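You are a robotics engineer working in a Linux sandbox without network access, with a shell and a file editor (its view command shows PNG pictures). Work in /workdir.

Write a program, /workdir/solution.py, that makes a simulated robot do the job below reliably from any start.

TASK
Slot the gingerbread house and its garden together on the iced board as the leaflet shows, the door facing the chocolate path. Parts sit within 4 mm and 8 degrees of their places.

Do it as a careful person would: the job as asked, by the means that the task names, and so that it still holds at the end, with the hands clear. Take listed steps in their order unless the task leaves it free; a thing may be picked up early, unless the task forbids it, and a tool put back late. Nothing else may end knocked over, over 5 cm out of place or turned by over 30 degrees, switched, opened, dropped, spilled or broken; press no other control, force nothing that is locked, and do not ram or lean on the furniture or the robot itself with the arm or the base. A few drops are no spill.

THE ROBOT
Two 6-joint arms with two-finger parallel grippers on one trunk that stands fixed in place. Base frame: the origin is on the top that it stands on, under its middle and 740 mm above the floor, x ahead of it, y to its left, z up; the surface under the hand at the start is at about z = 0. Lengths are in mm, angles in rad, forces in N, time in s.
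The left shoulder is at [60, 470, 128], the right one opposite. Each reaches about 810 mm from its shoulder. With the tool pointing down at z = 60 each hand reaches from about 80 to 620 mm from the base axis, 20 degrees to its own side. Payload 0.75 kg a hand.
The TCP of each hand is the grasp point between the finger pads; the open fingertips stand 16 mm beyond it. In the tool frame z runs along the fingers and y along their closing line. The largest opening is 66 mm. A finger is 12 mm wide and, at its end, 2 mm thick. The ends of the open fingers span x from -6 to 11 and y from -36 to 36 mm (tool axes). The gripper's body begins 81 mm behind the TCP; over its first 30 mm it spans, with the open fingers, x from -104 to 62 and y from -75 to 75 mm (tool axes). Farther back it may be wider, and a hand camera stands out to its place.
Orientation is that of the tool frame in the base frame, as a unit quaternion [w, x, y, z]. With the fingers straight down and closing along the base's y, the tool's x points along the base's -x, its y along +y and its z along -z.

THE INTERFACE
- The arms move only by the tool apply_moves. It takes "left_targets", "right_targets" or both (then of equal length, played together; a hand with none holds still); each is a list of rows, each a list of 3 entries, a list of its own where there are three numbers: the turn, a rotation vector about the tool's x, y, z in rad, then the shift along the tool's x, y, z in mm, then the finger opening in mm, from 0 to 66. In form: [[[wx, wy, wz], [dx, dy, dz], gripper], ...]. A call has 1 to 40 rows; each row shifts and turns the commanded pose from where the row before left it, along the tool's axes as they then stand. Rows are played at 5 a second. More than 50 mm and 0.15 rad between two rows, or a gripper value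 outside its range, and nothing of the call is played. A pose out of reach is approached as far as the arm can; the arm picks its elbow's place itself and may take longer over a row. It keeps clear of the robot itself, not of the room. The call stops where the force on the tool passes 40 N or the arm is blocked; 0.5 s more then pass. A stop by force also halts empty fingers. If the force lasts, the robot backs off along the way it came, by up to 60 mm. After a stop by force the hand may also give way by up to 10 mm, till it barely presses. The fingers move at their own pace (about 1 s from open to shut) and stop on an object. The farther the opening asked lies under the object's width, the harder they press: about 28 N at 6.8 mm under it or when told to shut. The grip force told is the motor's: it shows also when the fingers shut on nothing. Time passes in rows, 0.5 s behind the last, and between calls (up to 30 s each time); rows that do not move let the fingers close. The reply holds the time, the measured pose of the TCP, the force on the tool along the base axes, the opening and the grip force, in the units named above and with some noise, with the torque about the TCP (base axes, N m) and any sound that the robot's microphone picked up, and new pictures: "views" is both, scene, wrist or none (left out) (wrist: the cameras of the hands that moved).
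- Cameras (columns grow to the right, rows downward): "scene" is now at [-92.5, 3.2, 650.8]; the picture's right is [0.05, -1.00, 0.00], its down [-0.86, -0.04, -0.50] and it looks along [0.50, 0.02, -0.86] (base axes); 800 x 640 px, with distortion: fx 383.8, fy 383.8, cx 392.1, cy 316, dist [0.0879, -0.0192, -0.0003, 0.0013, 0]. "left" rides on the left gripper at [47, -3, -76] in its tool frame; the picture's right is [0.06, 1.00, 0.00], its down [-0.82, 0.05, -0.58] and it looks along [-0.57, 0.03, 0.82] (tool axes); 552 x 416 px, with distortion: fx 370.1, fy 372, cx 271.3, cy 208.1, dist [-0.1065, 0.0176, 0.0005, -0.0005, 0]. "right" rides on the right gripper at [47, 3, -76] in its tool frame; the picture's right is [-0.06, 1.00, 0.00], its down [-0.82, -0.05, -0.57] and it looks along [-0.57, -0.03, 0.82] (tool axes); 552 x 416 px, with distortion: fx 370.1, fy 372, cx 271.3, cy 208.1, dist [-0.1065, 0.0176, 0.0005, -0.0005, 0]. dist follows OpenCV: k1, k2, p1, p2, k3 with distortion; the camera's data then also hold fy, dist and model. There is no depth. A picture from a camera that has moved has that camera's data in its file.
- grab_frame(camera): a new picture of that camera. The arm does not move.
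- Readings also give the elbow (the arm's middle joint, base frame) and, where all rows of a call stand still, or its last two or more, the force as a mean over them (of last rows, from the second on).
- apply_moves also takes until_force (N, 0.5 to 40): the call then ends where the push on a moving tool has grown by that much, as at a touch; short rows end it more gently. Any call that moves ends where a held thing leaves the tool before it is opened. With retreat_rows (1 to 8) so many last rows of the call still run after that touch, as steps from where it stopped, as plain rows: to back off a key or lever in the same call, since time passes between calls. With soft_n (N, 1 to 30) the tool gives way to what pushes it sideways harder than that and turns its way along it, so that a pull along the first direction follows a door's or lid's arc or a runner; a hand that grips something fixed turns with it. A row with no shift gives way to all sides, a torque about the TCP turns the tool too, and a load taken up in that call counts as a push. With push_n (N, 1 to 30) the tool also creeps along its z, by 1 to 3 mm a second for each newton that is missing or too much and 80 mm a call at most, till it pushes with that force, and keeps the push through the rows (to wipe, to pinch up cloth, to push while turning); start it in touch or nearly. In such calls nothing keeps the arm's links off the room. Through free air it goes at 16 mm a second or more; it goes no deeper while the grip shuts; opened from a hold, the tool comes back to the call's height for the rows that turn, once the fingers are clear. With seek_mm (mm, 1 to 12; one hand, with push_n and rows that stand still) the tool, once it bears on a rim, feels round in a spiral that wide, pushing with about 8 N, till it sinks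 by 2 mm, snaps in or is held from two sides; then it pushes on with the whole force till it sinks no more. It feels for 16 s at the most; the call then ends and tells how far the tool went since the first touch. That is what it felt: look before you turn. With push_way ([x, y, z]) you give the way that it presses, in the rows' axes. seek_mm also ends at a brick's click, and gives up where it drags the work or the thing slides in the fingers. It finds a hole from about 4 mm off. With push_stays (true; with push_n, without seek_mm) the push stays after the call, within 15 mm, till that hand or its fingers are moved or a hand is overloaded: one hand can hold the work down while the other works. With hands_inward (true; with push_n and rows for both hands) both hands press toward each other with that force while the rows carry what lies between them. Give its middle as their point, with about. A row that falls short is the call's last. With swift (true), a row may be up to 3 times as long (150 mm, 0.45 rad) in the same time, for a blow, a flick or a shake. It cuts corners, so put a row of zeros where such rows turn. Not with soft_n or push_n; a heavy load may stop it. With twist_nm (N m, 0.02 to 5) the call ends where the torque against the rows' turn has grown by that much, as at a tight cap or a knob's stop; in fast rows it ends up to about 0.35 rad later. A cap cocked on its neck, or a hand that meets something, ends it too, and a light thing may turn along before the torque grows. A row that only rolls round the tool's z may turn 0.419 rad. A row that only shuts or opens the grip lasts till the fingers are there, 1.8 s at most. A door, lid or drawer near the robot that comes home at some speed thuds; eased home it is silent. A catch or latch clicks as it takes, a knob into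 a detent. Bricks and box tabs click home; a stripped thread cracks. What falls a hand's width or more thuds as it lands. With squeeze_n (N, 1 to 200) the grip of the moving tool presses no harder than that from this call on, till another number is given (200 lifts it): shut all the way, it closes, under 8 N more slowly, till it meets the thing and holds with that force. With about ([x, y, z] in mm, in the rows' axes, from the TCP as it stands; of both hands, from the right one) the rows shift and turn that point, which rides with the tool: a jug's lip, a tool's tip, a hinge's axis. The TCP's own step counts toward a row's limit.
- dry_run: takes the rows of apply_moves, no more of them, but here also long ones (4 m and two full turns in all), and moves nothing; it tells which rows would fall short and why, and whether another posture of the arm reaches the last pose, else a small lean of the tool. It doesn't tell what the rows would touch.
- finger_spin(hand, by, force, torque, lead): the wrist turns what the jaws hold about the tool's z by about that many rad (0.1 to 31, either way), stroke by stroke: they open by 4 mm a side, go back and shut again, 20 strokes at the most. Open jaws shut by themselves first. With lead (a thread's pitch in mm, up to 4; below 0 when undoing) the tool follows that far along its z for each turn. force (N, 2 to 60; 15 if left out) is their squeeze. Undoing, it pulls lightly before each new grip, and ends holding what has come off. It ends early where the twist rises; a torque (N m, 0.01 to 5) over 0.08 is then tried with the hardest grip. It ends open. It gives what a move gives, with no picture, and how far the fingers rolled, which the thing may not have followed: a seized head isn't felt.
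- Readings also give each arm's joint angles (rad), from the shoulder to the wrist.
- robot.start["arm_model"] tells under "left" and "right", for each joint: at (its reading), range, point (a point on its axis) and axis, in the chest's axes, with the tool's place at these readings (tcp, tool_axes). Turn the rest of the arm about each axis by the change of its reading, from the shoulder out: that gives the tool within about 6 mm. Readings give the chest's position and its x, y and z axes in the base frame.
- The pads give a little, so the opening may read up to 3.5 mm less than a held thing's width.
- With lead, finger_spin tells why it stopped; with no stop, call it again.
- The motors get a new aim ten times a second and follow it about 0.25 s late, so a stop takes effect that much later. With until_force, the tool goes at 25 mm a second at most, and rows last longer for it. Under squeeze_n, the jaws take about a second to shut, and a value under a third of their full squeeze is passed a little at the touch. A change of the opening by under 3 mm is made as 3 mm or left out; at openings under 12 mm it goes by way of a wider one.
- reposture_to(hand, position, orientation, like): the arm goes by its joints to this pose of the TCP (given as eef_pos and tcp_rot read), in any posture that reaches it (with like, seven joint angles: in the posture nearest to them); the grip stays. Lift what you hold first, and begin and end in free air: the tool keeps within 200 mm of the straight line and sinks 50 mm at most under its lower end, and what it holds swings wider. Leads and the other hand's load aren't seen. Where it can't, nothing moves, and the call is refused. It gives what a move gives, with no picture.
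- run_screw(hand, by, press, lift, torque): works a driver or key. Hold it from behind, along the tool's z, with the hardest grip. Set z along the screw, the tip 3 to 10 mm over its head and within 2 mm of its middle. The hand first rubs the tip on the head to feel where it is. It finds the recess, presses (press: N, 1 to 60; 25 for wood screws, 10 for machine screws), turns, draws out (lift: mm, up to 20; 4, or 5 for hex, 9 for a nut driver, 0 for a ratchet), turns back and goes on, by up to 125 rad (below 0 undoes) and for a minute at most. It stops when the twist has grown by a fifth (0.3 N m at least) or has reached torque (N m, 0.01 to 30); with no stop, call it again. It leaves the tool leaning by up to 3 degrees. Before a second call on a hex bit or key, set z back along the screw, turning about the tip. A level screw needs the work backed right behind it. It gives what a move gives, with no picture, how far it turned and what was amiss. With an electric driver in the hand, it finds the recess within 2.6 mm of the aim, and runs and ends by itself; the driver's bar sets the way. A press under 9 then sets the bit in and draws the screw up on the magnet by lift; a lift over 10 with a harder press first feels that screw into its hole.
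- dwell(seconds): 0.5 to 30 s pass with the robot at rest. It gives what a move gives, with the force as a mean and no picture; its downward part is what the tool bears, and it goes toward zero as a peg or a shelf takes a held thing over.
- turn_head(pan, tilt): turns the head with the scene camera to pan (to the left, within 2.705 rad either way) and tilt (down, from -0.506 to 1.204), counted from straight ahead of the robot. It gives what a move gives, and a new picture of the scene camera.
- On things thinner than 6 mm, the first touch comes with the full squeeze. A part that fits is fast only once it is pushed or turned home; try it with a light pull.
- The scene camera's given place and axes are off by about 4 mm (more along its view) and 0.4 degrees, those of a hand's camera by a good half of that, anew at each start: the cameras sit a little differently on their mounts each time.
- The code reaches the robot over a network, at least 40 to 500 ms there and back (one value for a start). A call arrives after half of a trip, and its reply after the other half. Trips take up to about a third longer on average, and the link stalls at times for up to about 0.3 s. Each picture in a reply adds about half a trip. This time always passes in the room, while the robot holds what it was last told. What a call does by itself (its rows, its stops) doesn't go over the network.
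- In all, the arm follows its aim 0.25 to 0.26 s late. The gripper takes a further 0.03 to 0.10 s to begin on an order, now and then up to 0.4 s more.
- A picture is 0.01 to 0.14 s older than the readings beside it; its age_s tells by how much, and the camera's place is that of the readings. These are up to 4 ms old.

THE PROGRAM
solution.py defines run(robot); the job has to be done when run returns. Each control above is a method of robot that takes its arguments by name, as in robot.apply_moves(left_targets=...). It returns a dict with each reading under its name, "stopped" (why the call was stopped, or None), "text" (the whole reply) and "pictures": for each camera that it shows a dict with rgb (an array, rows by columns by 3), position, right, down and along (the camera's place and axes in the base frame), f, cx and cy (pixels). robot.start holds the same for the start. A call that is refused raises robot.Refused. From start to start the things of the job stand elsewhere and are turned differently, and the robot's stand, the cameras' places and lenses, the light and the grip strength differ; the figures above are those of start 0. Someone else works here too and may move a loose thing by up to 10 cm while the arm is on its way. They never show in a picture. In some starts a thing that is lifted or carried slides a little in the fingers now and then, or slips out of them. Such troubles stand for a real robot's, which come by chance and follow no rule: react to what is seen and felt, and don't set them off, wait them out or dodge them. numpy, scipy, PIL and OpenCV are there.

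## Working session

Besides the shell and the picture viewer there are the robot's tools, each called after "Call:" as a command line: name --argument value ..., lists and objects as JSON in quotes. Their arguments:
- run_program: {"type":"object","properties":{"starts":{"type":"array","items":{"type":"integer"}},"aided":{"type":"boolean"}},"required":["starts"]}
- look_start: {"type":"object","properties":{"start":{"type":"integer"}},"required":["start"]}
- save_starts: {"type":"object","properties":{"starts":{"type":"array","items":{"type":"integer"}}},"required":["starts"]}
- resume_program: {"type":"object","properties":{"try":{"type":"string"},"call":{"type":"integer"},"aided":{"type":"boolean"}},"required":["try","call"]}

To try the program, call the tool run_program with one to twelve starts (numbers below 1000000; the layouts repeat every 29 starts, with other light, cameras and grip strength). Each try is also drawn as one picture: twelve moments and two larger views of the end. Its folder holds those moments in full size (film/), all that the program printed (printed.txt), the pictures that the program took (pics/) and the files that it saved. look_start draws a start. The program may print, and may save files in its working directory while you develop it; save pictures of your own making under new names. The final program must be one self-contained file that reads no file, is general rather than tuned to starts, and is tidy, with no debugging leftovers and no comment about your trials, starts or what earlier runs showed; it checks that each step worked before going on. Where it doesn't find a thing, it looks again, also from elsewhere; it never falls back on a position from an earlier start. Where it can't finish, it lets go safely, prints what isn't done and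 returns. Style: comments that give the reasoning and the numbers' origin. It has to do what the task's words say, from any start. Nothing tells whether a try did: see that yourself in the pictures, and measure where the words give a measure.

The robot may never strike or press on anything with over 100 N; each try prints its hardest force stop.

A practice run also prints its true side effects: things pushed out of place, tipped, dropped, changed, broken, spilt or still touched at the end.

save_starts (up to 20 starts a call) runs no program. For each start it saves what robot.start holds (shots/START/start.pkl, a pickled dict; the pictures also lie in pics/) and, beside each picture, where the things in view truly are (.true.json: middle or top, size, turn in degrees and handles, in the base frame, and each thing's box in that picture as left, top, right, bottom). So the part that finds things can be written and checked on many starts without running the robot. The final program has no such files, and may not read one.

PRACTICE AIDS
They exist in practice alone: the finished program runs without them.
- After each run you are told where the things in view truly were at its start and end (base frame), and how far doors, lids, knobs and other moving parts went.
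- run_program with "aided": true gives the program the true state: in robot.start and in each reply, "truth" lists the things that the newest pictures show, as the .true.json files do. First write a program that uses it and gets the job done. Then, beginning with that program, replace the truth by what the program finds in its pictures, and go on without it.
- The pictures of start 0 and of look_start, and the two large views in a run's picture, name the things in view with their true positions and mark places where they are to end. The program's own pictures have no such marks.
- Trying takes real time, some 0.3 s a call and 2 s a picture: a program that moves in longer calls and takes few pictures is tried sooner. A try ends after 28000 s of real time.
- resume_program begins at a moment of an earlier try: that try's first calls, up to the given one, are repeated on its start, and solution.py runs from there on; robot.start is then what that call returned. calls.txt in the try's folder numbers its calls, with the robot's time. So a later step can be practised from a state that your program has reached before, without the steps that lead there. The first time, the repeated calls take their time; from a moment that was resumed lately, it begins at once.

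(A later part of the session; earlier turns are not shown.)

```bash
cd /workdir; ls -la src dev; cat src/10_geometry.py src/20_shapes.py src/25_hand.py
```

```text
dev:
total 92
drwxr-xr-x 3 agent agent 4096 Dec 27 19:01 .
drwxr-xr-x 9 agent agent 4096 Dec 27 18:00 ..
drwxr-xr-x 2 agent agent 4096 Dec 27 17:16 __pycache__
-rw-r--r-- 1 agent agent 1623 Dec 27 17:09 an1.py
-rw-r--r-- 1 agent agent 4402 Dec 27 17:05 ba0.py
-rw-r--r-- 1 agent agent 1372 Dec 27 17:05 cam.py
-rw-r--r-- 1 agent agent  827 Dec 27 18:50 f1.py
-rw-r--r-- 1 agent agent 1103 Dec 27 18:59 f2.py
-rw-r--r-- 1 agent agent 1350 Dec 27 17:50 faces.py
-rw-r--r-- 1 agent agent 1652 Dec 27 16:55 kin.py
-rw-r--r-- 1 agent agent 4447 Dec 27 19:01 lib.py
-rw-r--r-- 1 agent agent 1214 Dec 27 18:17 t1.py
-rw-r--r-- 1 agent agent 1881 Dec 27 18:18 t2.py
-rw-r--r-- 1 agent agent 1321 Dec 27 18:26 t3.py
-rw-r--r-- 1 agent agent  939 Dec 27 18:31 t4.py
-rw-r--r-- 1 agent agent 1540 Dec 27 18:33 t5.py
-rw-r--r-- 1 agent agent  845 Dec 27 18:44 t6.py
-rw-r--r-- 1 agent agent  761 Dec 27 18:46 t7.py
-rw-r--r-- 1 agent agent  616 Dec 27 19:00 t8.py
-rw-r--r-- 1 agent agent 3828 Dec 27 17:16 xc.py
-rw-r--r-- 1 agent agent 2510 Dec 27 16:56 xl.py

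src:
total 96
drwxr-xr-x 2 agent agent  4096 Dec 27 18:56 .
drwxr-xr-x 9 agent agent  4096 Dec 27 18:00 ..
-rw-r--r-- 1 agent agent  5454 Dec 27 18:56 10_geometry.py
-rw-r--r-- 1 agent agent 14876 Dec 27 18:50 20_shapes.py
-rw-r--r-- 1 agent agent  3119 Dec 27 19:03 25_hand.py
-rw-r--r-- 1 agent agent 17999 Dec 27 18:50 30_vision.py
-rw-r--r-- 1 agent agent 11752 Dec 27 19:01 40_room.py
-rw-r--r-- 1 agent agent  7129 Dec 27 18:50 50_arm.py
-rw-r--r-- 1 agent agent 16883 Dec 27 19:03 60_plan.py
import collections
import copy
import functools
import itertools

import cv2
import numpy as np
from scipy.optimize import least_squares
from scipy.sparse.csgraph import dijkstra
from scipy.spatial.transform import Rotation

X, Y, Z = np.eye(3)
DEG = np.pi / 180


class Trouble(Exception):
    """A step did not work; the caller looks again and plans anew."""


# --------------------------------------------------------------------------- geometry
# Poses are 4 x 4 matrices. Most helpers also take whole stacks of them.

def rot(axis, angle=1.0):
    v = np.asarray(axis, float) * np.asarray(angle, float)[..., None]
    return Rotation.from_rotvec(v.reshape(-1, 3)).as_matrix().reshape(v.shape + (3,))


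def pose(rotation=np.eye(3), position=(0, 0, 0)):
    T = np.zeros(np.broadcast_shapes(np.shape(rotation)[:-2], np.shape(position)[:-1]) + (4, 4))
    T[..., :3, :3], T[..., :3, 3], T[..., 3, 3] = rotation, position, 1
    return T


def shift(position):
    return pose(position=position)


def spin(axis, degrees):
    return pose(rot(axis, np.multiply(degrees, DEG)))


def level(x, y, z=0, yaw=0):
    """An upright pose; yaw is in degrees."""
    return shift((x, y, z)) @ spin(Z, yaw)


def twist(step):
    """The pose for a shift step[:3] and a rotation vector step[3:]."""
    return pose(rot(step[..., 3:]), step[..., :3])


def inverse(T):
    R = np.swapaxes(T[..., :3, :3], -1, -2)
    return pose(R, -(R @ T[..., :3, 3:])[..., 0])


def apply(T, points):
    moved = np.atleast_2d(points) @ np.swapaxes(T[..., :3, :3], -1, -2) + T[..., None, :3, 3]
    return moved if np.ndim(points) > 1 else moved[..., 0, :]


def norm(v):
    return np.linalg.norm(v, axis=-1)


def unit(v):
    return v / (norm(v)[..., None] + 1e-12)


def turn_of(T):
    return Rotation.from_matrix(T[..., :3, :3]).as_rotvec()


def axes_from(z, x):
    """The orientation with its z along z and its x toward x."""
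    z = unit(np.asarray(z, float))
    y = unit(np.cross(z, x))
    return np.stack(np.broadcast_arrays(np.cross(y, z), y, z), -1)


def grid(*ranges):
    return np.stack(np.meshgrid(*ranges, indexing="ij"), -1).reshape(-1, len(ranges)).astype(float)


# --------------------------------------------------------------------------- kinematics
# The figures are those of robot.start["arm_model"]. Joint angles are kept in the right
# arm's sense for both arms: waist, shoulder, elbow, forearm roll, wrist pitch, wrist roll.

SHOULDER = {"left": np.array([60., 470, 128]), "right": np.array([60., -470, 128])}
JOINT_SIGN = {"left": np.array([-1, 1, 1, -1, 1, -1]), "right": np.ones(6)}
UPPER_ARM, FOREARM, HAND = np.array([59.55, 0, 300]), 300., 200.
# Well inside the joints' ranges, and away from a straight elbow (0.2), a straight wrist
# (0) and a hand folded onto its own base, where the robot's own solver would differ.
JOINT_LOW = np.array([-1.9, -0.8, 0.36, -2.85, 0.3, -2.9])
JOINT_HIGH = np.array([1.9, 1.1, 2.75, 2.85, 2.1, 2.9])


def links(side, q):
    """The frames of the upper arm, the forearm, the wrist and the tool, each with z along the link."""
    q = np.moveaxis(q, -1, 0)
    upper = pose(rot(Z, q[0]) @ rot(Y, q[1]), SHOULDER[side])
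    fore = upper @ pose(rot(Y, q[2]) @ rot(Z, q[3]), UPPER_ARM)
    wrist = fore @ pose(rot(Y, q[4]), FOREARM * Z)
    return upper, fore, wrist, wrist @ pose(rot(Z, q[5]), HAND * Z)


def forward(side, q):
    return links(side, q)[3]


def jacobian(side, q):
    upper, fore, wrist, tool = links(side, q)
    axes = np.array([Z, upper[:3, 1], upper[:3, 1], fore[:3, 2], wrist[:3, 1], tool[:3, 2]])
    points = np.array([frame[:3, 3] for frame in (upper, upper, fore, wrist, wrist, wrist)])
    return np.vstack([np.cross(axes, tool[:3, 3] - points).T, axes.T])


def solve_joints(side, T):
    """The elbow-up joint angles for a tool pose; for one that is too far the elbow comes out straight."""
    d = T[..., :3, 3] - HAND * T[..., :3, 2] - SHOULDER[side]
    upper, crook = norm(UPPER_ARM), np.arctan2(UPPER_ARM[0], UPPER_ARM[2])
    bend = np.arccos(np.clip((norm(d) ** 2 - upper ** 2 - FOREARM ** 2) / (2 * upper * FOREARM), -1, 1))
    waist, elbow = np.arctan2(d[..., 1], d[..., 0]), bend + crook
    shoulder = (np.arctan2(norm(d[..., :2]), d[..., 2]) - crook
                - np.arctan2(FOREARM * np.sin(bend), upper + FOREARM * np.cos(bend)))
    M = rot(Y, -shoulder - elbow) @ rot(Z, -waist) @ T[..., :3, :3]
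    return np.stack([waist, shoulder, elbow, np.arctan2(M[..., 1, 2], M[..., 0, 2]),
                     np.arccos(np.clip(M[..., 2, 2], -1, 1)), np.arctan2(M[..., 2, 1], -M[..., 2, 0])], -1)


def joint_room(q):
    """How far the tightest joint is from its limit; below 0 out of reach."""
    return np.minimum(q - JOINT_LOW, JOINT_HIGH - q).min(-1)


def read_tool(reply, side):
    w, x, y, z = reply[side + "_tcp_rot"]
    return pose(Rotation.from_quat([x, y, z, w]).as_matrix(), reply[side + "_eef_pos"])


def read_joints(reply, side):
    """The motors' angles. Each reading is rounded, so angles and tool pose are blended by their steps."""
    q = np.delete(reply[side + "_joint angles"], 2) * JOINT_SIGN[side]
    told, T = read_tool(reply, side), forward(side, q)
    weight = 1 / np.repeat([0.06, 0.0006, 0.0008], [3, 3, 6])
    gap = np.r_[told[:3, 3] - T[:3, 3], turn_of(told @ inverse(T)), np.zeros(6)]
    rows = np.vstack([jacobian(side, q), np.eye(6)])
    return q + np.linalg.lstsq(rows * weight[:, None], gap * weight, rcond=None)[0]


# --------------------------------------------------------------------------- shapes
# One model serves for seeing and for keeping clear. A shape has solids, which hide things
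# and can be run into, and marks: points on the colour edges that a camera finds on it.

# A lollipop's stick is white, yet darker than the icing behind it, so its edges may go EITHER way.
BROWN, WHITE, RED, GREEN, EITHER = range(5)
# Seen from outside, a mark's colour lies to the left of "along". The mark counts where "face"
# is turned to the camera by at least "least" (a cosine) and "back" is turned away, which makes
# it an outline. Piped icing is a tube, so its edge lies "radius" beside the point.
MARK = np.dtype([("point", float, 3), ("along", float, 3), ("face", float, 3), ("back", float, 3),
                 ("least", float), ("radius", float), ("colour", int)])
MARK_SPACING = 4.0


def rectangle(x0, x1, z0, z1):
    return np.array([(x0, z0), (x1, z0), (x1, z1), (x0, z1)], float)


def arc(x, z, radius, first, last, count):
    angles = np.linspace(first, last, count) * DEG
    return np.column_stack([x + radius * np.cos(angles), z + radius * np.sin(angles)])


def circle(x, z, radius, count=20):
    return arc(x, z, radius, 0, 360, count + 1)[:-1]


def mirrored(*pieces):
    """A whole outline from its right half, which is given from the bottom up."""
    half = np.vstack(pieces)
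    return np.vstack([half, half[half[:, 0] > 1e-6][::-1] * (-1, 1)])


def closed(outline):
    return np.vstack([outline, outline[:1]])


def along_path(path, y):
    """Evenly spread points on a path in the x-z plane at depth y, and its direction at each."""
    path = np.insert(np.asarray(path, float), 1, y, axis=1)
    steps = np.diff(path, axis=0)
    ends = np.cumsum(norm(steps))
    count = max(1, round(ends[-1] / MARK_SPACING))
    run = (np.arange(count) + 0.5) * ends[-1] / count
    leg = np.searchsorted(ends, run)
    way = unit(steps[leg])
    return path[leg + 1] - way * (ends[leg] - run)[:, None], way


class Profile:
    """The signed distance from a flat outline with holes, tabulated every half millimetre."""

    def __init__(self, outlines):
        self.origin = outlines[0].min(0) - 30
        size = np.ceil(2 * (outlines[0].max(0) + 30 - self.origin)).astype(int)
        inside = np.zeros(size[::-1], np.uint8)
        cv2.fillPoly(inside, [np.round(32 * (o - self.origin)).astype(np.int32) for o in outlines], 1, shift=4)
        outer, inner = (cv2.distanceTransform(m, cv2.DIST_L2, cv2.DIST_MASK_PRECISE) for m in (1 - inside, inside))
        self.table = (outer - np.maximum(inner - 1, 0)).T / 2

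    def distance(self, points):
        index = np.clip(2 * (points - self.origin) + 0.5, 0, np.array(self.table.shape) - 1).astype(int)
        return self.table[index[..., 0], index[..., 1]]


class Solid:
    """A box, cut down to an outline seen from the front (x, z) and one seen from the side (y, z)."""

    def __init__(self, low, high, front=None, side=None):
        self.middle, self.half = np.add(high, low) / 2, np.subtract(high, low) / 2
        self.radius = norm(self.half)
        self.profiles = [(Profile(o), axes) for o, axes in ((front, [0, 2]), (side, [1, 2])) if o is not None]

    def distance(self, points):
        out = np.abs(points - self.middle) - self.half
        d = norm(np.maximum(out, 0)) + np.minimum(out.max(-1), 0)
        for profile, axes in self.profiles:
            d = np.maximum(d, profile.distance(points[..., axes]))
        return d

    def hides(self, points, eye, margin):
        """Which of the sight lines from points to eye pass within margin of this solid. They
        end 20 mm early, since a hand's camera looks out of its own housing."""
        rays = eye - points - 20 * unit(eye - points) + 1e-9
        a, b = ((self.middle + s * (self.half + margin) - points) / rays for s in (-1, 1))
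        enter, leave = np.minimum(a, b).max(1).clip(0), np.maximum(a, b).min(1).clip(None, 1)
        hit = enter < leave
        if self.profiles and hit.any():
            run = np.linspace(enter[hit], leave[hit], 12)[..., None]
            hit[hit] = (self.distance(points[hit] + run * rays[hit]) <= margin + 1e-6).any(0)
        return hit


class Shape:
    """Drawn in the x-z plane, with y for the thickness; frame places what is drawn next."""

    def __init__(self, frame=np.eye(4)):
        self.frame, self.solids, self.marks = frame, [], np.zeros(0, MARK)
        self.skin = np.zeros((0, 3))

    def mark(self, point, along, face, back, colour, least=0.0, radius=0.0):
        new = np.zeros(len(point), MARK)
        new["point"], new["along"], new["face"], new["back"] = point, along, face, back
        new["colour"], new["least"], new["radius"] = colour, least, radius
        self.marks = np.concatenate([self.marks, moved_marks(new, self.frame)])

    def rim(self, point, face, side, colour):
        """Where two surfaces meet, which is an outline when just one of them shows."""
        self.mark(point, np.cross(face, side), face, side, colour)
        self.mark(point, np.cross(side, face), side, face, colour)

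    def block(self, low, high, front=None, side=None):
        self.solids.append((Solid(low, high, front, side), self.frame))
        if front is None:
            self.skin = np.vstack([self.skin, apply(self.frame, grid(*zip(low, high)))])
        return self

    def plate(self, outline, y0=-4.0, y1=4.0, colour=BROWN, holes=()):
        """A slab with this anticlockwise outline; biscuit is 8 mm thick."""
        (x0, z0), (x1, z1) = outline.min(0), outline.max(0)
        self.block((x0, y0, z0), (x1, y1, z1), [outline, *holes])
        inner = grid(np.arange(x0 + 6, x1, 12), [y0, y1], np.arange(z0 + 6, z1, 12))
        skin = [inner[self.solids[-1][0].distance(inner) < 0.1]]
        for ring in [outline] + [hole[::-1] for hole in holes]:
            for y, face in ((y0, -Y), (y1, Y)):
                point, way = along_path(closed(ring), y)
                self.rim(point, face, np.cross(Y, way), colour)
                skin += [point[::2], np.insert(ring, 1, y, axis=1)[::1 + len(ring) // 40]]
            ways = unit(np.insert(np.diff(closed(ring), axis=0), 1, 0, axis=1))
            ys = np.arange(y0 + MARK_SPACING / 2, y1, MARK_SPACING)
            for (x, z), before, after in zip(ring, np.roll(ways, 1, 0), ways):
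                if np.cross(after, before)[1] > 0.01:
                    point = grid([x], ys, [z])
                    self.mark(point, -Y, np.cross(Y, before), np.cross(Y, after), colour)
                    self.mark(point, Y, np.cross(Y, after), np.cross(Y, before), colour)
        self.skin = np.vstack([self.skin, apply(self.frame, np.vstack(skin))])
        return self

    def paint(self, path, colour, depths=(-4.0, 4.0)):
        """The edge of a patch that lies to the left of path, on the faces at these depths."""
        for y in depths:
            point, way = along_path(path, y)
            self.mark(point, -np.sign(y) * way, np.sign(y) * Y, 0, colour, least=0.25)
        return self

    def icing(self, path, radius=1.2, depths=(-4.4, 4.4), colour=WHITE):
        for y, sense in itertools.product(depths, (-1, 1)):
            point, way = along_path(path, y)
            self.mark(point, sense * way, np.sign(y) * Y, 0, colour, least=0.25 * (y != 0), radius=radius)
        return self

    def middle(self):
        return (self.skin.min(0) + self.skin.max(0)) / 2


def joined(things, T):
    """One shape, at T, for things that are sought together."""
    whole = Shape()
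    whole.marks = np.concatenate([moved_marks(thing.shape.marks, inverse(T) @ thing.T) for thing in things])
    whole.solids = [solid for thing in things for solid in thing.solids(inverse(T) @ thing.T)]
    whole.skin = whole.marks["point"]
    return whole


def moved_marks(marks, T):
    marks = marks.copy()
    marks["point"] = apply(T, marks["point"])
    for field in ("along", "face", "back"):
        marks[field] = marks[field] @ T[:3, :3].T
    return marks


# --------------------------------------------------------------------------- the kit
# Sizes were measured in close, rectified pictures of each part. A part's origin is the
# middle of its foot; except for the roof panel, each looks the same from both sides.

SLOPE = 36.0                # degrees of the roof
APEX = 117.0                # height of a gable
FLAT = spin(X, -90)         # lays a drawing down, so that its z becomes y and its -y is up


def wall_shape():
    shape = Shape().plate(mirrored([(62, 0), (62, 92), (47.3, 92), (44.6, 84), (44.6, 48.5), (35.4, 48.5),
                                    (35.4, 84), (32.7, 92)]))
    x = np.arange(-31, 31.1, 1)
    shape.icing(np.column_stack([x, 21 + 3 * np.cos(2 * np.pi * x / 15.5)]))
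    return shape.paint(closed(rectangle(-17.2, 17.2, 34.8, 67.2)), WHITE, (-4.4, 4.4))


def gable_shape(door):
    def under_apex(down, out):
        c, s = np.cos(SLOPE * DEG), np.sin(SLOPE * DEG)
        return np.column_stack([down * c + out * s, APEX - down * s + out * c])

    peg = under_apex(30.9 + np.array([8, 8, 4.5, -4.5, -8, -8]), np.array([0, 10, 16, 16, 10, 0]))
    side = [(37.7, 0), (40.4, 8), (40.4, 38), (49.6, 38), (49.6, 8), (52.3, 0), (65, 0), (65, 69.8), *peg, (0, APEX)]
    if door:
        shape = Shape().plate(mirrored(arc(0, 33.5, 15, 90, 0, 5), [(15, 0)], side))
        shape.icing(np.vstack([[(19, 12)], arc(0, 34, 19, 0, 180, 13), [(-19, 12)]]))
    else:
        shape = Shape().plate(mirrored(side), holes=[circle(0, 50, 15.5, 6)])
        shape.icing(closed(circle(0, 50, 20)))
    return shape


def roof_shape():
    """Its origin is under the middle of the ridge edge; x runs down the slope and z out of it."""
    shape = Shape(FLAT).plate(rectangle(0, 92, -70, 70), -8, 0,
                              holes=[rectangle(21, 39.3, y - 4.9, y + 4.9) for y in (-40, 40)])
    shape.plate(circle(50, 0, 10), -21, -8, RED).plate(circle(50, 0, 7.6), -28, -26, RED)
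    y = np.arange(-66.6, 66.7, 1.11)
    for cusp, crest, phase in ((7, 17.5, 0), (48.5, 58.3, 11.1), (63, 73.3, 0), (78.3, 88.3, 11.1)):
        row = np.column_stack([cusp + (crest - cusp) * np.abs(np.sin(np.pi * (y - phase) / 22.2)), y])
        shape.icing(row, depths=[-8.4])
    return shape.icing([(1.8, -68), (1.8, 68)], 2.0, [-8.4])


def chimney_shape():
    shape = Shape().plate(mirrored([(0, 10.5), (15.2, 0), (19, 0), (19, 41.5)]), -14, 14)
    for z in (15.7, 25.7, 35.7):
        shape.icing([(-17, z), (17, z)], 1.0, (-14.2, 14.2))
    shape.frame = FLAT
    shape.plate(rectangle(-19, 19, -14, 14), -46, -41.5, WHITE)
    return shape.paint(closed(rectangle(-11, 11, -7, 7))[::-1], WHITE, [-46])


def tree_shape():
    tiers = [(25, 20.3), (12.7, 44.3), (20, 44.3), (9, 66.3), (14.3, 66.3), (0, 95)]
    shape = Shape().plate(mirrored([(12, 0), (12, 20.3)], tiers))
    shape.paint(closed(mirrored([(23.4, 21.3), (11.1, 45.3), (18.4, 45.3), (7.4, 67.3), (12.7, 67.3), (0, 92.8)])), GREEN)
    return shape.icing([(-14.7, 31.7), (0, 27.7), (14.7, 31.7)]).icing([(-10.7, 54.7), (0, 50.7), (10.7, 54.7)])


def snowman_shape():
    shape = Shape().plate(mirrored([(12, 0)], arc(0, 34, 20.8, -54.8, 58, 10), arc(0, 62, 14.8, -30, 42, 6),
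                                   [(15, 72), (15, 76.7), (9, 76.7), (9, 91)]))
    for radius, z, first, last in ((19.8, 34, -90, 50), (13.8, 62, -35, 45)):
        shape.paint(arc(0, z, radius, first, last, 12), WHITE)
        shape.paint(arc(0, z, radius, 180 - last, 180 - first, 12), WHITE)
    return shape.paint(closed(rectangle(-12.5, 12.5, 49.7, 53.3)), RED)


def man_shape():
    shape = Shape().plate(mirrored([(12, 0), (12, 12.3), (21.8, 12.3), (21.8, 20), (20, 22), (12.3, 41), (12.3, 52.3)],
                                   arc(21, 58.7, 6.3, -90, 90, 5), [(6, 65)], arc(0, 79.2, 12.3, -60, 90, 9)),
                          holes=[np.array([(-6, 20.5), (6, 20.5), (0, 30.5)])])
    for sense in (-1, 1):
        shape.icing(np.multiply([(5.5, 24.7), (10.5, 28.7), (13, 25), (18, 30)], (sense, 1)), 1.0)
    return shape


def lollipop_shape():
    """The disc is bevelled down to the white swirl on its faces."""
    shape = Shape().plate(circle(0, 58, 15, 28), -3.2, 3.2, RED)
    for y, arm in itertools.product((-4.6, 4.6), (58, 178, 298)):
        swirl = [arc(0, 58, r, arm - 30 * (r - 8), 0, 1)[0] for r in np.arange(6, 12.1, 0.5)]
        shape.icing(np.multiply(swirl, (-np.sign(y), 1)), 0.8, [y])
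    shape.block((-13, -4.5, 45), (13, 4.5, 71), [circle(0, 58, 13)]).block((-3.25, -3.25, 0), (3.25, 3.25, 44))
    shape.skin = np.vstack([shape.skin, grid([-2.3, 2.3], [-2.3, 2.3], np.arange(7, 43, 7))])
    round_foot = rot(Z, np.arange(16) * np.pi / 8) @ X
    shape.rim(3.25 * round_foot, -Z, round_foot, EITHER)
    return shape.icing([(0, 0), (0, 42)], 3.25, [0], EITHER)


def fence_shape():
    tips = [(x, 42 if step % 2 else 50) for step, x in enumerate(np.arange(0, 37, 7.2))][::-1]
    shape = Shape().plate(mirrored([(26, 0), (26, 12.3), (36, 12.3)], tips))
    for x in np.arange(-2, 3) * 14.4:
        shape.paint(closed(mirrored([(4.9, 14.5), (4.9, 42), (0, 47.3)]) + (x, 0)), WHITE)
    return shape


# The board's origin is on the table under its middle; the chocolate path runs toward -y.
BOARD_TOP, SLOT_DEPTH = 26.0, 12.0


def board_shape():
    shape = Shape().block((-150, -120, 0), (150, 120, BOARD_TOP))
    shape.frame = FLAT
    for sense in (-1, 1):
        for x, y, width, length in ((45, 35, 12.6, 129), (116, 60, 29, 12.5), (112, -45, 29, 12.5), (98, -100, 57, 12.6)):
            mouth = rectangle(-width / 2, width / 2, -length / 2, length / 2) + (sense * x, y)
            shape.paint(closed(mouth)[::-1], WHITE, [-BOARD_TOP])
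        shape.paint(closed(circle(sense * 36, -75, 5.7))[::-1], WHITE, [-BOARD_TOP])
    for x, y in ((0, -26), (2, -46), (-2, -66), (2, -86), (0, -105)):
        shape.paint(closed(circle(x, y, 6.9))[::-1], WHITE, [-BOARD_TOP - 0.5])
    return shape


def stand_shape(x0, x1, y0, y1):
    """The rack or the tray: an 18 mm wooden slab, a little lighter than the shaded table round it."""
    shape = Shape().block((x0, y0, 0), (x1, y1, 18))
    shape.frame = FLAT
    corners = closed(rectangle(x0, x1, y0, y1))
    for a, b in zip(corners, corners[1:]):
        shape.paint([a + 12 * unit(b - a), b - 12 * unit(b - a)], WHITE, [-18])
    return shape


def leaflet_shape():
    """An A3 tent card that leans back by 30 degrees, with its title and its plan view printed dark."""
    shape = Shape().block((-210, 0, 0), (210, 297, 257), side=[np.array([(0, 0), (297, 0), (148.5, 257)])])
    shape.frame = spin(X, -30)
    shape.paint(closed(rectangle(-210, 210, 0, 297)), WHITE, [-0.1])
    for patch in ((-197, 103, 274, 294), (81, 167, 11, 80), (101, 147, 35, 75)):
        shape.paint(closed(rectangle(*patch))[::-1], WHITE, [-0.1])
    return shape


# --------------------------------------------------------------------------- the robot's body
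# Rows of z, x from, x to, y from, y to in the tool's axes, from the task's figures and from
# pictures that each hand took of the other. A finger's y counts from its inner face.

FINGER = [(16, 0, 10.5, 0, 2), (0, -6, 14, 0, 8.7), (-48, -30, 30, 0, 28), (-81, -30, 30, 0, 28)]
PALM = [[(-76, -30, 30, -75, 75), (-105, -30, 30, -75, 75)],        # the fingers' rail
        [(-77, 44, 62, -22, 22), (-100, 30, 66, -22, 22)],          # the camera
        [(-95, -100, -30, -22, 22), (-142, -118, -30, -22, 22)],    # the block opposite
        [(-105, -42, 30, -35, 35), (-165, -42, 30, -35, 35)]]       # the motor
PINCH = np.array([5.0, 0, 9])       # the fingers' faces meet at a slight angle, so they hold near their tips
FINGER_TIP = np.array([(0, 0, 16), (10.5, 0, 16)])
LINK_RADIUS = 48.0


def loft(rows):
    """The solid for such rows, and balls (x, y, z, radius) on its skin: fine at the fingertips, coarser behind."""
    z, x0, x1, y0, y1 = np.array(rows, float)[::-1].T
    front, side = (np.column_stack([np.r_[b, a[::-1]], np.r_[z, z[::-1]]]) for a, b in ((x0, x1), (y0, y1)))
    solid = Solid((x0.min(), y0.min(), z[0]), (x1.max(), y1.max(), z[-1]), [front], [side])
    balls, height = [], z[-1]
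    while True:
        spacing = min(3.5 + 0.12 * (16 - height), 16)
        a, b, c, d = (np.interp(height, z, v) for v in (x0, x1, y0, y1))
        layer = grid(np.linspace(a, b, round((b - a) / spacing + 0.4) + 1),
                     np.linspace(c, d, round((d - c) / spacing + 0.4) + 1), [height], [0.4 * (spacing - 3.5)])
        rim = np.isin(layer[:, 0], (a, b)) | np.isin(layer[:, 1], (c, d))
        balls.append(layer[rim | (height == z[-1])])
        if height == z[0]:
            return solid, np.vstack(balls)
        height = max(height - spacing, z[0])


FINGER_SOLID, FINGER_BALLS = loft(FINGER)
PALM_SOLIDS, PALM_BALLS = zip(*map(loft, PALM))
# The palm is known less well than the fingers, so its balls are 4 mm fatter.
HAND_BALLS = np.vstack([FINGER_BALLS, FINGER_BALLS * (1, -1, 1, 1), np.vstack(PALM_BALLS) + (0, 0, 0, 4)])
HAND_SLIDE = np.outer(np.repeat([0.5, -0.5, 0], [len(FINGER_BALLS)] * 2 + [sum(map(len, PALM_BALLS))]), Y)
LINK_SOLIDS = [Solid((-40, -45, -30), (100, 45, 340)), Solid((-42, -45, -35), (42, 45, 335)),
               Solid((-42, -45, -35), (42, 45, 50))]
LINK_BALLS = [np.linspace(UPPER_ARM / 2, UPPER_ARM, 4), np.linspace(0 * Z, FOREARM * Z, 8)[1:], np.array([35 * Z])]


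def hand_solids(tool, opening):
    fingers = [(FINGER_SOLID, tool @ np.diag([1., sense, 1, 1]) @ shift(opening / 2 * Y)) for sense in (1, -1)]
    return fingers + [(solid, tool) for solid in PALM_SOLIDS]


def hand_at(T, opening):
    """The middles of the hand's balls for each of these tool poses and openings."""
    return (HAND_BALLS[:, :3] + np.multiply.outer(opening, HAND_SLIDE)) @ np.swapaxes(T[:, :3, :3], 1, 2) + T[:, None, :3, 3]


def arm_solids(side, q, opening):
    *frames, tool = links(side, q)
    return list(zip(LINK_SOLIDS, frames)) + hand_solids(tool, opening)
```

```bash
cd /workdir; cat src/30_vision.py
```

```text
# --------------------------------------------------------------------------- seeing

class Thing:
    """A shape at a pose. It rides along with its parent: the board, a stand or a hand."""

    def __init__(self, name, shape, T=np.eye(4), parent=None):
        self.name, self.shape, self.parent = name, shape, parent
        self.T = T

    @property
    def T(self):
        return self.local if self.parent is None else self.parent.T @ self.local

    @T.setter
    def T(self, T):
        self.local = T if self.parent is None else inverse(self.parent.T) @ T

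    def ride(self, parent):
        T, self.parent = self.T, parent
        self.T = T

    def carriers(self):
        return [self] + (self.parent.carriers() if isinstance(self.parent, Thing) else [])

    def solids(self, T=None):
        T = self.T if T is None else T
        return [(solid, T @ frame) for solid, frame in self.shape.solids]

    def middle(self):
        return apply(self.T, self.shape.middle())


def solids_of(things):
    return [solid for thing in things for solid in thing.solids()]


def hidden(points, eye, solids, margin):
    result = np.zeros(len(points), bool)
    if not len(points):
        return result
    # All sight lines lie in a tube round the middle one; solids outside it are skipped.
    middle = points.mean(0)
    tube, way, length = norm(points - middle).max() + margin, unit(middle - eye), norm(middle - eye)
    for solid, T in solids:
        centre = T[:3, :3] @ solid.middle + T[:3, 3] - eye
        aside = centre - way * min(max(centre @ way, 0), length)
        if aside @ aside < (tube + solid.radius) ** 2:
            result |= solid.hides((points - T[:3, 3]) @ T[:3, :3], (eye - T[:3, 3]) @ T[:3, :3], margin)
    return result


def camera_pose(picture):
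    return pose(axes_from(picture["along"], picture["right"]), picture["position"])


class Camera:
    """A pinhole camera at the pose T, and the robot's solids as they then stand."""

    def __init__(self, picture, T, robot_solids):
        self.T, self.size = T, np.array(picture["rgb"].shape[1::-1])
        self.focal, self.centre = np.array([picture["f"], picture["fy"]]), np.array([picture["cx"], picture["cy"]])
        self.robot = [(solid, inverse(T) @ frame) for solid, frame in robot_solids]

    def pixels(self, points):
        """Of points in the camera's own axes."""
        return points[..., :2] / np.maximum(points[..., 2:], 1) * self.focal + self.centre

    def sees(self, points, solids, border=6):
        local = apply(inverse(self.T), points)
        uv = self.pixels(local)
        seen = (local[:, 2] > 30) & (uv > border).all(1) & (uv < self.size - border).all(1)
        seen[seen] = ~hidden(local[seen], np.zeros(3), self.robot, 1.5)
        seen[seen] = ~hidden(points[seen], self.T[:3, 3], solids, 0.5)
        return seen

    def visible_marks(self, thing, others):
        """Those of the thing's marks that should show, in its own axes."""
        marks, eye = thing.shape.marks, apply(inverse(thing.T), self.T[:3, 3])
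        rays = unit(eye - marks["point"])
        keep = ((marks["face"] * rays).sum(1) >= marks["least"]) & ((marks["back"] * rays).sum(1) <= 0)
        keep &= np.abs((marks["along"] * rays).sum(1)) < 0.95
        # Start each sight line clear of the surface that the mark lies on.
        starts = marks["point"] + rays * (2 + 2 * marks["radius"][:, None])
        keep[keep] = ~hidden(starts[keep], eye, thing.shape.solids, -0.6)
        keep[keep] = self.sees(apply(thing.T, starts[keep]), solids_of(t for t in others if t is not thing))
        return marks[keep]

    def edges(self, marks, T):
        """For marks on a thing at T: their pixels, the edges' outward normals, and px of that per mm of shift."""
        local = inverse(self.T) @ T
        points = apply(local, marks["point"])
        uv = self.pixels(points)
        way = unit(self.pixels(points + 0.1 * marks["along"] @ local[:3, :3].T) - uv)
        normal = way[:, ::-1] * (-1, 1)
        gain = normal * self.focal / points[:, 2:]
        gain = np.column_stack([gain, -(gain * points[:, :2]).sum(1) / points[:, 2]])
        return uv + normal * marks["radius"][:, None] * self.focal / points[:, 2:], normal, gain @ self.T[:3, :3].T


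class View(Camera):
    """A picture, freed of its distortion."""

    def __init__(self, picture, T, robot_solids):
        super().__init__(picture, T, robot_solids)
        K = np.array([[self.focal[0], 0, self.centre[0]], [0, self.focal[1], self.centre[1]], [0, 0, 1]])
        maps = cv2.initUndistortRectifyMap(K, np.array(picture["dist"], float), None, K, tuple(self.size), cv2.CV_32FC1)
        self.rgb = cv2.remap(picture["rgb"], *maps, cv2.INTER_CUBIC, borderMode=cv2.BORDER_REPLICATE)
        r, g, b = cv2.split(cv2.GaussianBlur(self.rgb.astype(np.float32), (0, 0), 0.6))
        top, low = np.maximum(np.maximum(r, g), b) + 12, np.minimum(np.minimum(r, g), b) + 12
        # For each colour, a linear mix that falls at its edge, which places that edge without bias,
        # and a cue that does not depend on exposure and falls by about 1 there, which vouches for it.
        strength, light = 1 - low / top, np.log(b + 12)
        redness = cv2.morphologyEx((r + b - 2 * g) / top, cv2.MORPH_CLOSE,      # a white swirl on red counts as red
                                   cv2.getStructuringElement(cv2.MORPH_ELLIPSE, (7, 7)))
        self.mixes = cv2.merge([0.3 * r - b, b, 0.5 * r - g, g - r, b])
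        self.cues = cv2.merge([np.clip(strength, 0.3, 0.7) / 0.3, light / 0.5, np.clip(redness, 0.2, 0.6) / 0.25,
                               np.clip((g - r) / top, -0.15, 0.2) / 0.25, light / 0.3])
        # Where each colour may be claimed: a stick only where the picture is pale and not dark.
        self.claim = np.ones_like(self.cues)
        self.claim[..., EITHER] = np.clip((0.3 - strength) / 0.1, 0, 1) * (top > 75)

    def discounting(self, things):
        """This view for seeking something else: the colours of these things are spoken for."""
        other = copy.copy(self)
        other.claim = self.claim.copy()
        for thing, (colour, taken) in itertools.product(things, ((BROWN, [BROWN, WHITE]), (RED, [RED, BROWN]))):
            points = apply(inverse(self.T) @ thing.T, thing.shape.marks["point"][thing.shape.marks["colour"] == colour])
            if len(points) and points[:, 2].min() > 30:
                hull, mask = cv2.convexHull(np.int32(self.pixels(points))), np.zeros(self.size[::-1], np.uint8)
                cv2.fillConvexPoly(mask, hull, 1)
                cv2.polylines(mask, [hull], True, 1, int(6 * self.focal[0] / points[:, 2].mean()) + 1)
                for channel in taken:
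                    other.claim[mask > 0, channel] = 0
        return other

    def patches(self, colours):
        """Where the picture is plainly one of these (brown or red) and not spoken for."""
        return np.uint8(np.any([self.cues[..., c] * self.claim[..., c] > {BROWN: 1.8, RED: 1.25}[c] for c in colours], 0))

    def near_patch(self, points, colour, distance):
        local = apply(inverse(self.T), points)
        u, v = np.clip(self.pixels(local), 0, self.size - 1).astype(int).T
        gaps = cv2.distanceTransform(1 - self.patches([colour]), cv2.DIST_L2, 3)
        return gaps[v, u] * np.abs(local[:, 2]) / self.focal[0] < distance

    def match(self, marks, uv, normal, span):
        """Each mark's best edge within span px along its normal: how far off it is, and how clear (0 to 1)."""
        run = np.arange(-span - 2, span + 3)
        spots = (uv[:, None] + run[:, None] * normal[:, None]).astype(np.float32)
        rows = np.arange(len(uv))
        mix, cue = (cv2.remap(image, spots, None, cv2.INTER_LINEAR, borderMode=cv2.BORDER_REPLICATE)
                    [rows, :, marks["colour"]] for image in (self.mixes, self.cues))
        either = marks["colour"] == EITHER
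        fall = mix[:, :-2] - mix[:, 2:]
        clear = np.maximum(cue[:, :-4], cue[:, 1:-3]) - np.minimum(cue[:, 3:-1], cue[:, 4:])
        fall[either], clear[either] = np.abs(fall[either]), np.abs(cue[either, :-4] - cue[either, 4:])
        before, here, after, clear = fall[:, :-2], fall[:, 1:-1], fall[:, 2:], np.clip(clear, 0, 1)
        clear = clear * ((here >= before) & (here > after) & (here > 5) & (clear > 0.25))
        best = (clear * np.exp(-(run[2:-2] / (span + 1)) ** 2)).argmax(1)
        before, here, after = before[rows, best], here[rows, best], after[rows, best]
        return run[2:-2][best] + 0.5 * (before - after) / np.minimum(before - 2 * here + after, -1e-6), clear[rows, best]

    def support(self, thing, others):
        """The share of the thing's visible marks that lie on a fitting edge, and how many are visible."""
        marks = self.visible_marks(thing, others)
        if not len(marks):
            return 0.0, 0
        offset, clear = self.match(marks, *self.edges(marks, thing.T)[:2], 2)
        return float(np.mean(np.minimum(2 * clear, 1) * np.exp(-(offset / 1.5) ** 2))), len(marks)

    def contrast(self, marks, poses, reach):
        """For each pose, how well the colours reach mm to either side of the marks' edges agree with them."""
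        local = (inverse(self.T) @ poses).astype(np.float32)
        R, eye = local[:, :3, :3], inverse(local)[:, :3, 3].astype(np.float32)
        point, along, face, back = (marks[field].T.astype(np.float32) for field in ("point", "along", "face", "back"))
        shows = ((eye @ face - (face * point).sum(0) >= marks["least"] * norm(eye)[:, None])
                 & (eye @ back <= (back * point).sum(0)))
        shows &= (marks["radius"] == 0) | (2.6 * marks["radius"] > reach)      # fine piping only misleads a coarse search
        x, y, z = np.moveaxis(R @ point + local[:, :3, 3:], 1, 0)
        dx, dy, dz = np.moveaxis(R @ along, 1, 0)
        scale = np.float32(self.focal[0]) / np.maximum(z, 30)
        nx, ny = y * dz - z * dy, z * dx - x * dz
        length = np.hypot(nx, ny) + np.float32(1e-6)
        nx, ny = nx / length, ny / length
        radius = marks["radius"].astype(np.float32)
        cells = []
        for aside in (np.where(radius > 0, 0, -reach).astype(np.float32), radius + reach):
            u = np.clip((x + aside * nx) * scale + np.float32(self.centre[0] + 0.5), 0, self.size[0] - 1)
            v = np.clip((y + aside * ny) * scale + np.float32(self.centre[1] + 0.5), 0, self.size[1] - 1)
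            cells.append((v.astype(int) * self.size[0] + u.astype(int)) * 5 + marks["colour"])
        fall = self.cues.take(cells[0]) - self.cues.take(cells[1])
        fall = np.clip(np.where(marks["colour"] == EITHER, np.abs(fall), fall), -0.3, 1) * self.claim.take(cells[0])
        return (fall * shows).sum(1) / (shows.sum(1) + 3)


class Doubt:
    """How far a thing or a camera may be from where it is thought to be: standard deviations of
    shifts (mm) along and turns (degrees) about the axes of frame."""

    def __init__(self, subject, frame, shifts, turns):
        self.subject, self.frame = subject, frame
        self.sigma = np.r_[np.broadcast_to(shifts, 3), np.broadcast_to(turns, 3) * DEG]

    def slopes(self, camera, thing, points, gain):
        """Pixels by which these marks move for each of the six steps."""
        sense = -1 if self.subject is camera else self.subject in thing.carriers()
        R = self.frame[:3, :3]
        return sense * np.hstack([gain @ R, np.cross(points - self.frame[:3, 3], gain) @ R])


def fit(views, things, others, doubts, begun=0.0):
    """Moves the doubted things and cameras till the things' marks lie on the pictures' edges:
    Gauss-Newton with a narrowing search, in which edges that are far off count for little.
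    begun are the steps already made. It tells the sum of all steps' squares, in standard deviations."""
    sigma = np.concatenate([doubt.sigma for doubt in doubts])
    total = np.zeros(len(sigma)) + begun
    for stage, span in enumerate((6, 4, 3, 2, 2)):
        if stage % 3 == 0:
            seen = [(view, thing, view.visible_marks(thing, others)) for view in views for thing in things]
        slopes, offsets, clears = [np.zeros((0, len(sigma)))], [[]], [[]]
        for view, thing, marks in seen:
            if len(marks):
                uv, normal, gain = view.edges(marks, thing.T)
                offset, clear = view.match(marks, uv, normal, span)
                points = apply(thing.T, marks["point"])
                slopes.append(np.hstack([doubt.slopes(view, thing, points, gain) for doubt in doubts]))
                offsets.append(offset * (clear > 0))
                clears.append(clear)
        J, offset, clear = np.vstack(slopes), np.concatenate(offsets), np.concatenate(clears)
        step = np.zeros(len(sigma))
        for _ in range(6):
            weight = clear / (1 + ((offset - J @ step) / (0.45 * span)) ** 2) ** 2 / (0.5 * span) ** 2
            step = np.linalg.solve(J.T * weight @ J + np.diag(sigma ** -2), J.T @ (weight * offset) - total / sigma ** 2)
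        total += step
        for doubt, part in zip(doubts, step.reshape(-1, 6)):
            doubt.subject.T = doubt.frame @ twist(part) @ inverse(doubt.frame) @ doubt.subject.T
    return ((total / sigma) ** 2).sum()


def ranked(views, marks, poses, reach, count, penalty=0.0):
    """The indices of the poses that suit the pictures best; marks holds one set for each view."""
    chunks = np.array_split(poses, 1 + len(poses) * max(map(len, marks)) // 200000)
    scores = np.mean([np.concatenate([view.contrast(own, chunk, np.float32(reach)) for chunk in chunks])
                      for view, own in zip(views, marks)], 0)
    return np.argsort(penalty - scores)[:count]


def unlike(poses, shape, distance, count):
    """The indices of the first poses that differ from all earlier ones by more than distance."""
    points = apply(poses, shape.skin[::1 + len(shape.skin) // 12])
    left, chosen = np.arange(len(poses)), []
    while len(left) and len(chosen) < count:
        chosen.append(left[0])
        left = left[norm(points[left] - points[left[0]]).mean(1) > distance]
    return chosen


def joint_support(views, thing, others):
    shares, counts = np.transpose([view.support(thing, others) for view in views])
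    return shares @ counts / (counts.sum() + 5)


def locate(views, thing, others, doubt):
    """Finds the thing within the doubt about it and tells its support. Repeating patterns would trap
    a plain fit, so a narrowing swarm of random poses goes first, and the best few are fitted."""
    start, frame, random = thing.T, doubt.frame, np.random.default_rng(1)
    marks = [random.permutation(view.visible_marks(thing, others))[:160] for view in views]
    if sum(map(len, marks)) < 8:
        return 0.0
    steps, reach = np.zeros((1, 6)), min(max(doubt.sigma[:3].max(), 1.5), 3.0)
    for scale, share in ((1.3, 1), (0.5, 0.8), (0.25, 0.5)):
        steps = np.vstack([steps, random.choice(steps, 1500) + scale * doubt.sigma * random.normal(size=(1500, 6))])
        poses = frame @ twist(steps) @ inverse(frame) @ start
        order = ranked(views, marks, poses, max(share * reach, 1.0), 200, 0.004 * ((steps / doubt.sigma) ** 2).sum(1))
        steps = steps[order[unlike(poses[order], thing.shape, scale * reach, 20)]]
    results = []
    for step in np.vstack([steps[:3], np.zeros(6)]):
        thing.T = frame @ twist(step) @ inverse(frame) @ start
        strain = fit(views, [thing], others, [doubt], step)
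        results.append((joint_support(views, thing, others), strain, thing.T))
    support, _, thing.T = max(results, key=lambda result: result[0] - 0.003 * result[1])
    return support


def overlap(shape, poses, things):
    """How deep the shape, at each of these poses, would stick in the things or in the table."""
    points = apply(poses, shape.skin[::1 + len(shape.skin) // 60])
    depth = -points[..., 2].min(-1)
    for solid, T in solids_of(things):
        depth = np.maximum(depth, -solid.distance(apply(inverse(T), points)).min(-1))
    return depth


def hunt(views, thing, others, poses, shifts, turns, give):
    """Finds the thing near one of very many poses, which more and more marks thin out. It may not stick
    deeper than give in what else is known. It tells how well both edges and colours suit it, from 0 to 1."""
    marks = np.random.default_rng(0).permutation(thing.shape.marks)
    for used, count in ((80, 5000), (500, 1000)):
        poses = poses[ranked(views, [marks[:used]] * len(views), poses, 3, count)] if len(poses) else poses
    poses = poses[overlap(thing.shape, poses, others) < give]
    results = [(0.0, thing.T)]
    for thing.T in poses[unlike(poses, thing.shape, 8, 8)]:
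        support = locate(views, thing, others, Doubt(thing, shift(thing.middle()), shifts, turns))
        colours = np.mean([view.contrast(view.visible_marks(thing, others), thing.T[None], np.float32(2))
                           for view in views])
        results.append((np.sqrt(support * max(colours, 0)), thing.T))
    score, thing.T = max(results, key=lambda result: result[0])
    return score


def camera_doubt(camera):
    """What is left after calibration: the arm's play and sag."""
    return Doubt(camera, camera.T, 1.0, 0.3)


def information(camera, subject, landmarks, others):
    """What a picture would tell of the subject's pose, when the landmarks have to fix the camera's own."""
    doubts = [Doubt(subject, shift(subject.middle()), 1, 1), camera_doubt(camera)]
    H = np.diag(np.r_[np.zeros(6), doubts[1].sigma ** -2])
    for thing in [subject] + landmarks:
        marks = camera.visible_marks(thing, others)
        if len(marks):
            points, gain = apply(thing.T, marks["point"]), camera.edges(marks, thing.T)[2]
            J = np.hstack([doubt.slopes(camera, thing, points, gain) for doubt in doubts])
            H += J.T @ J / 3.0 ** 2         # neighbouring marks err alike, so each counts as 3 px
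    return H[:6, :6] - H[:6, 6:] @ np.linalg.solve(H[6:, 6:], H[6:, :6])
```

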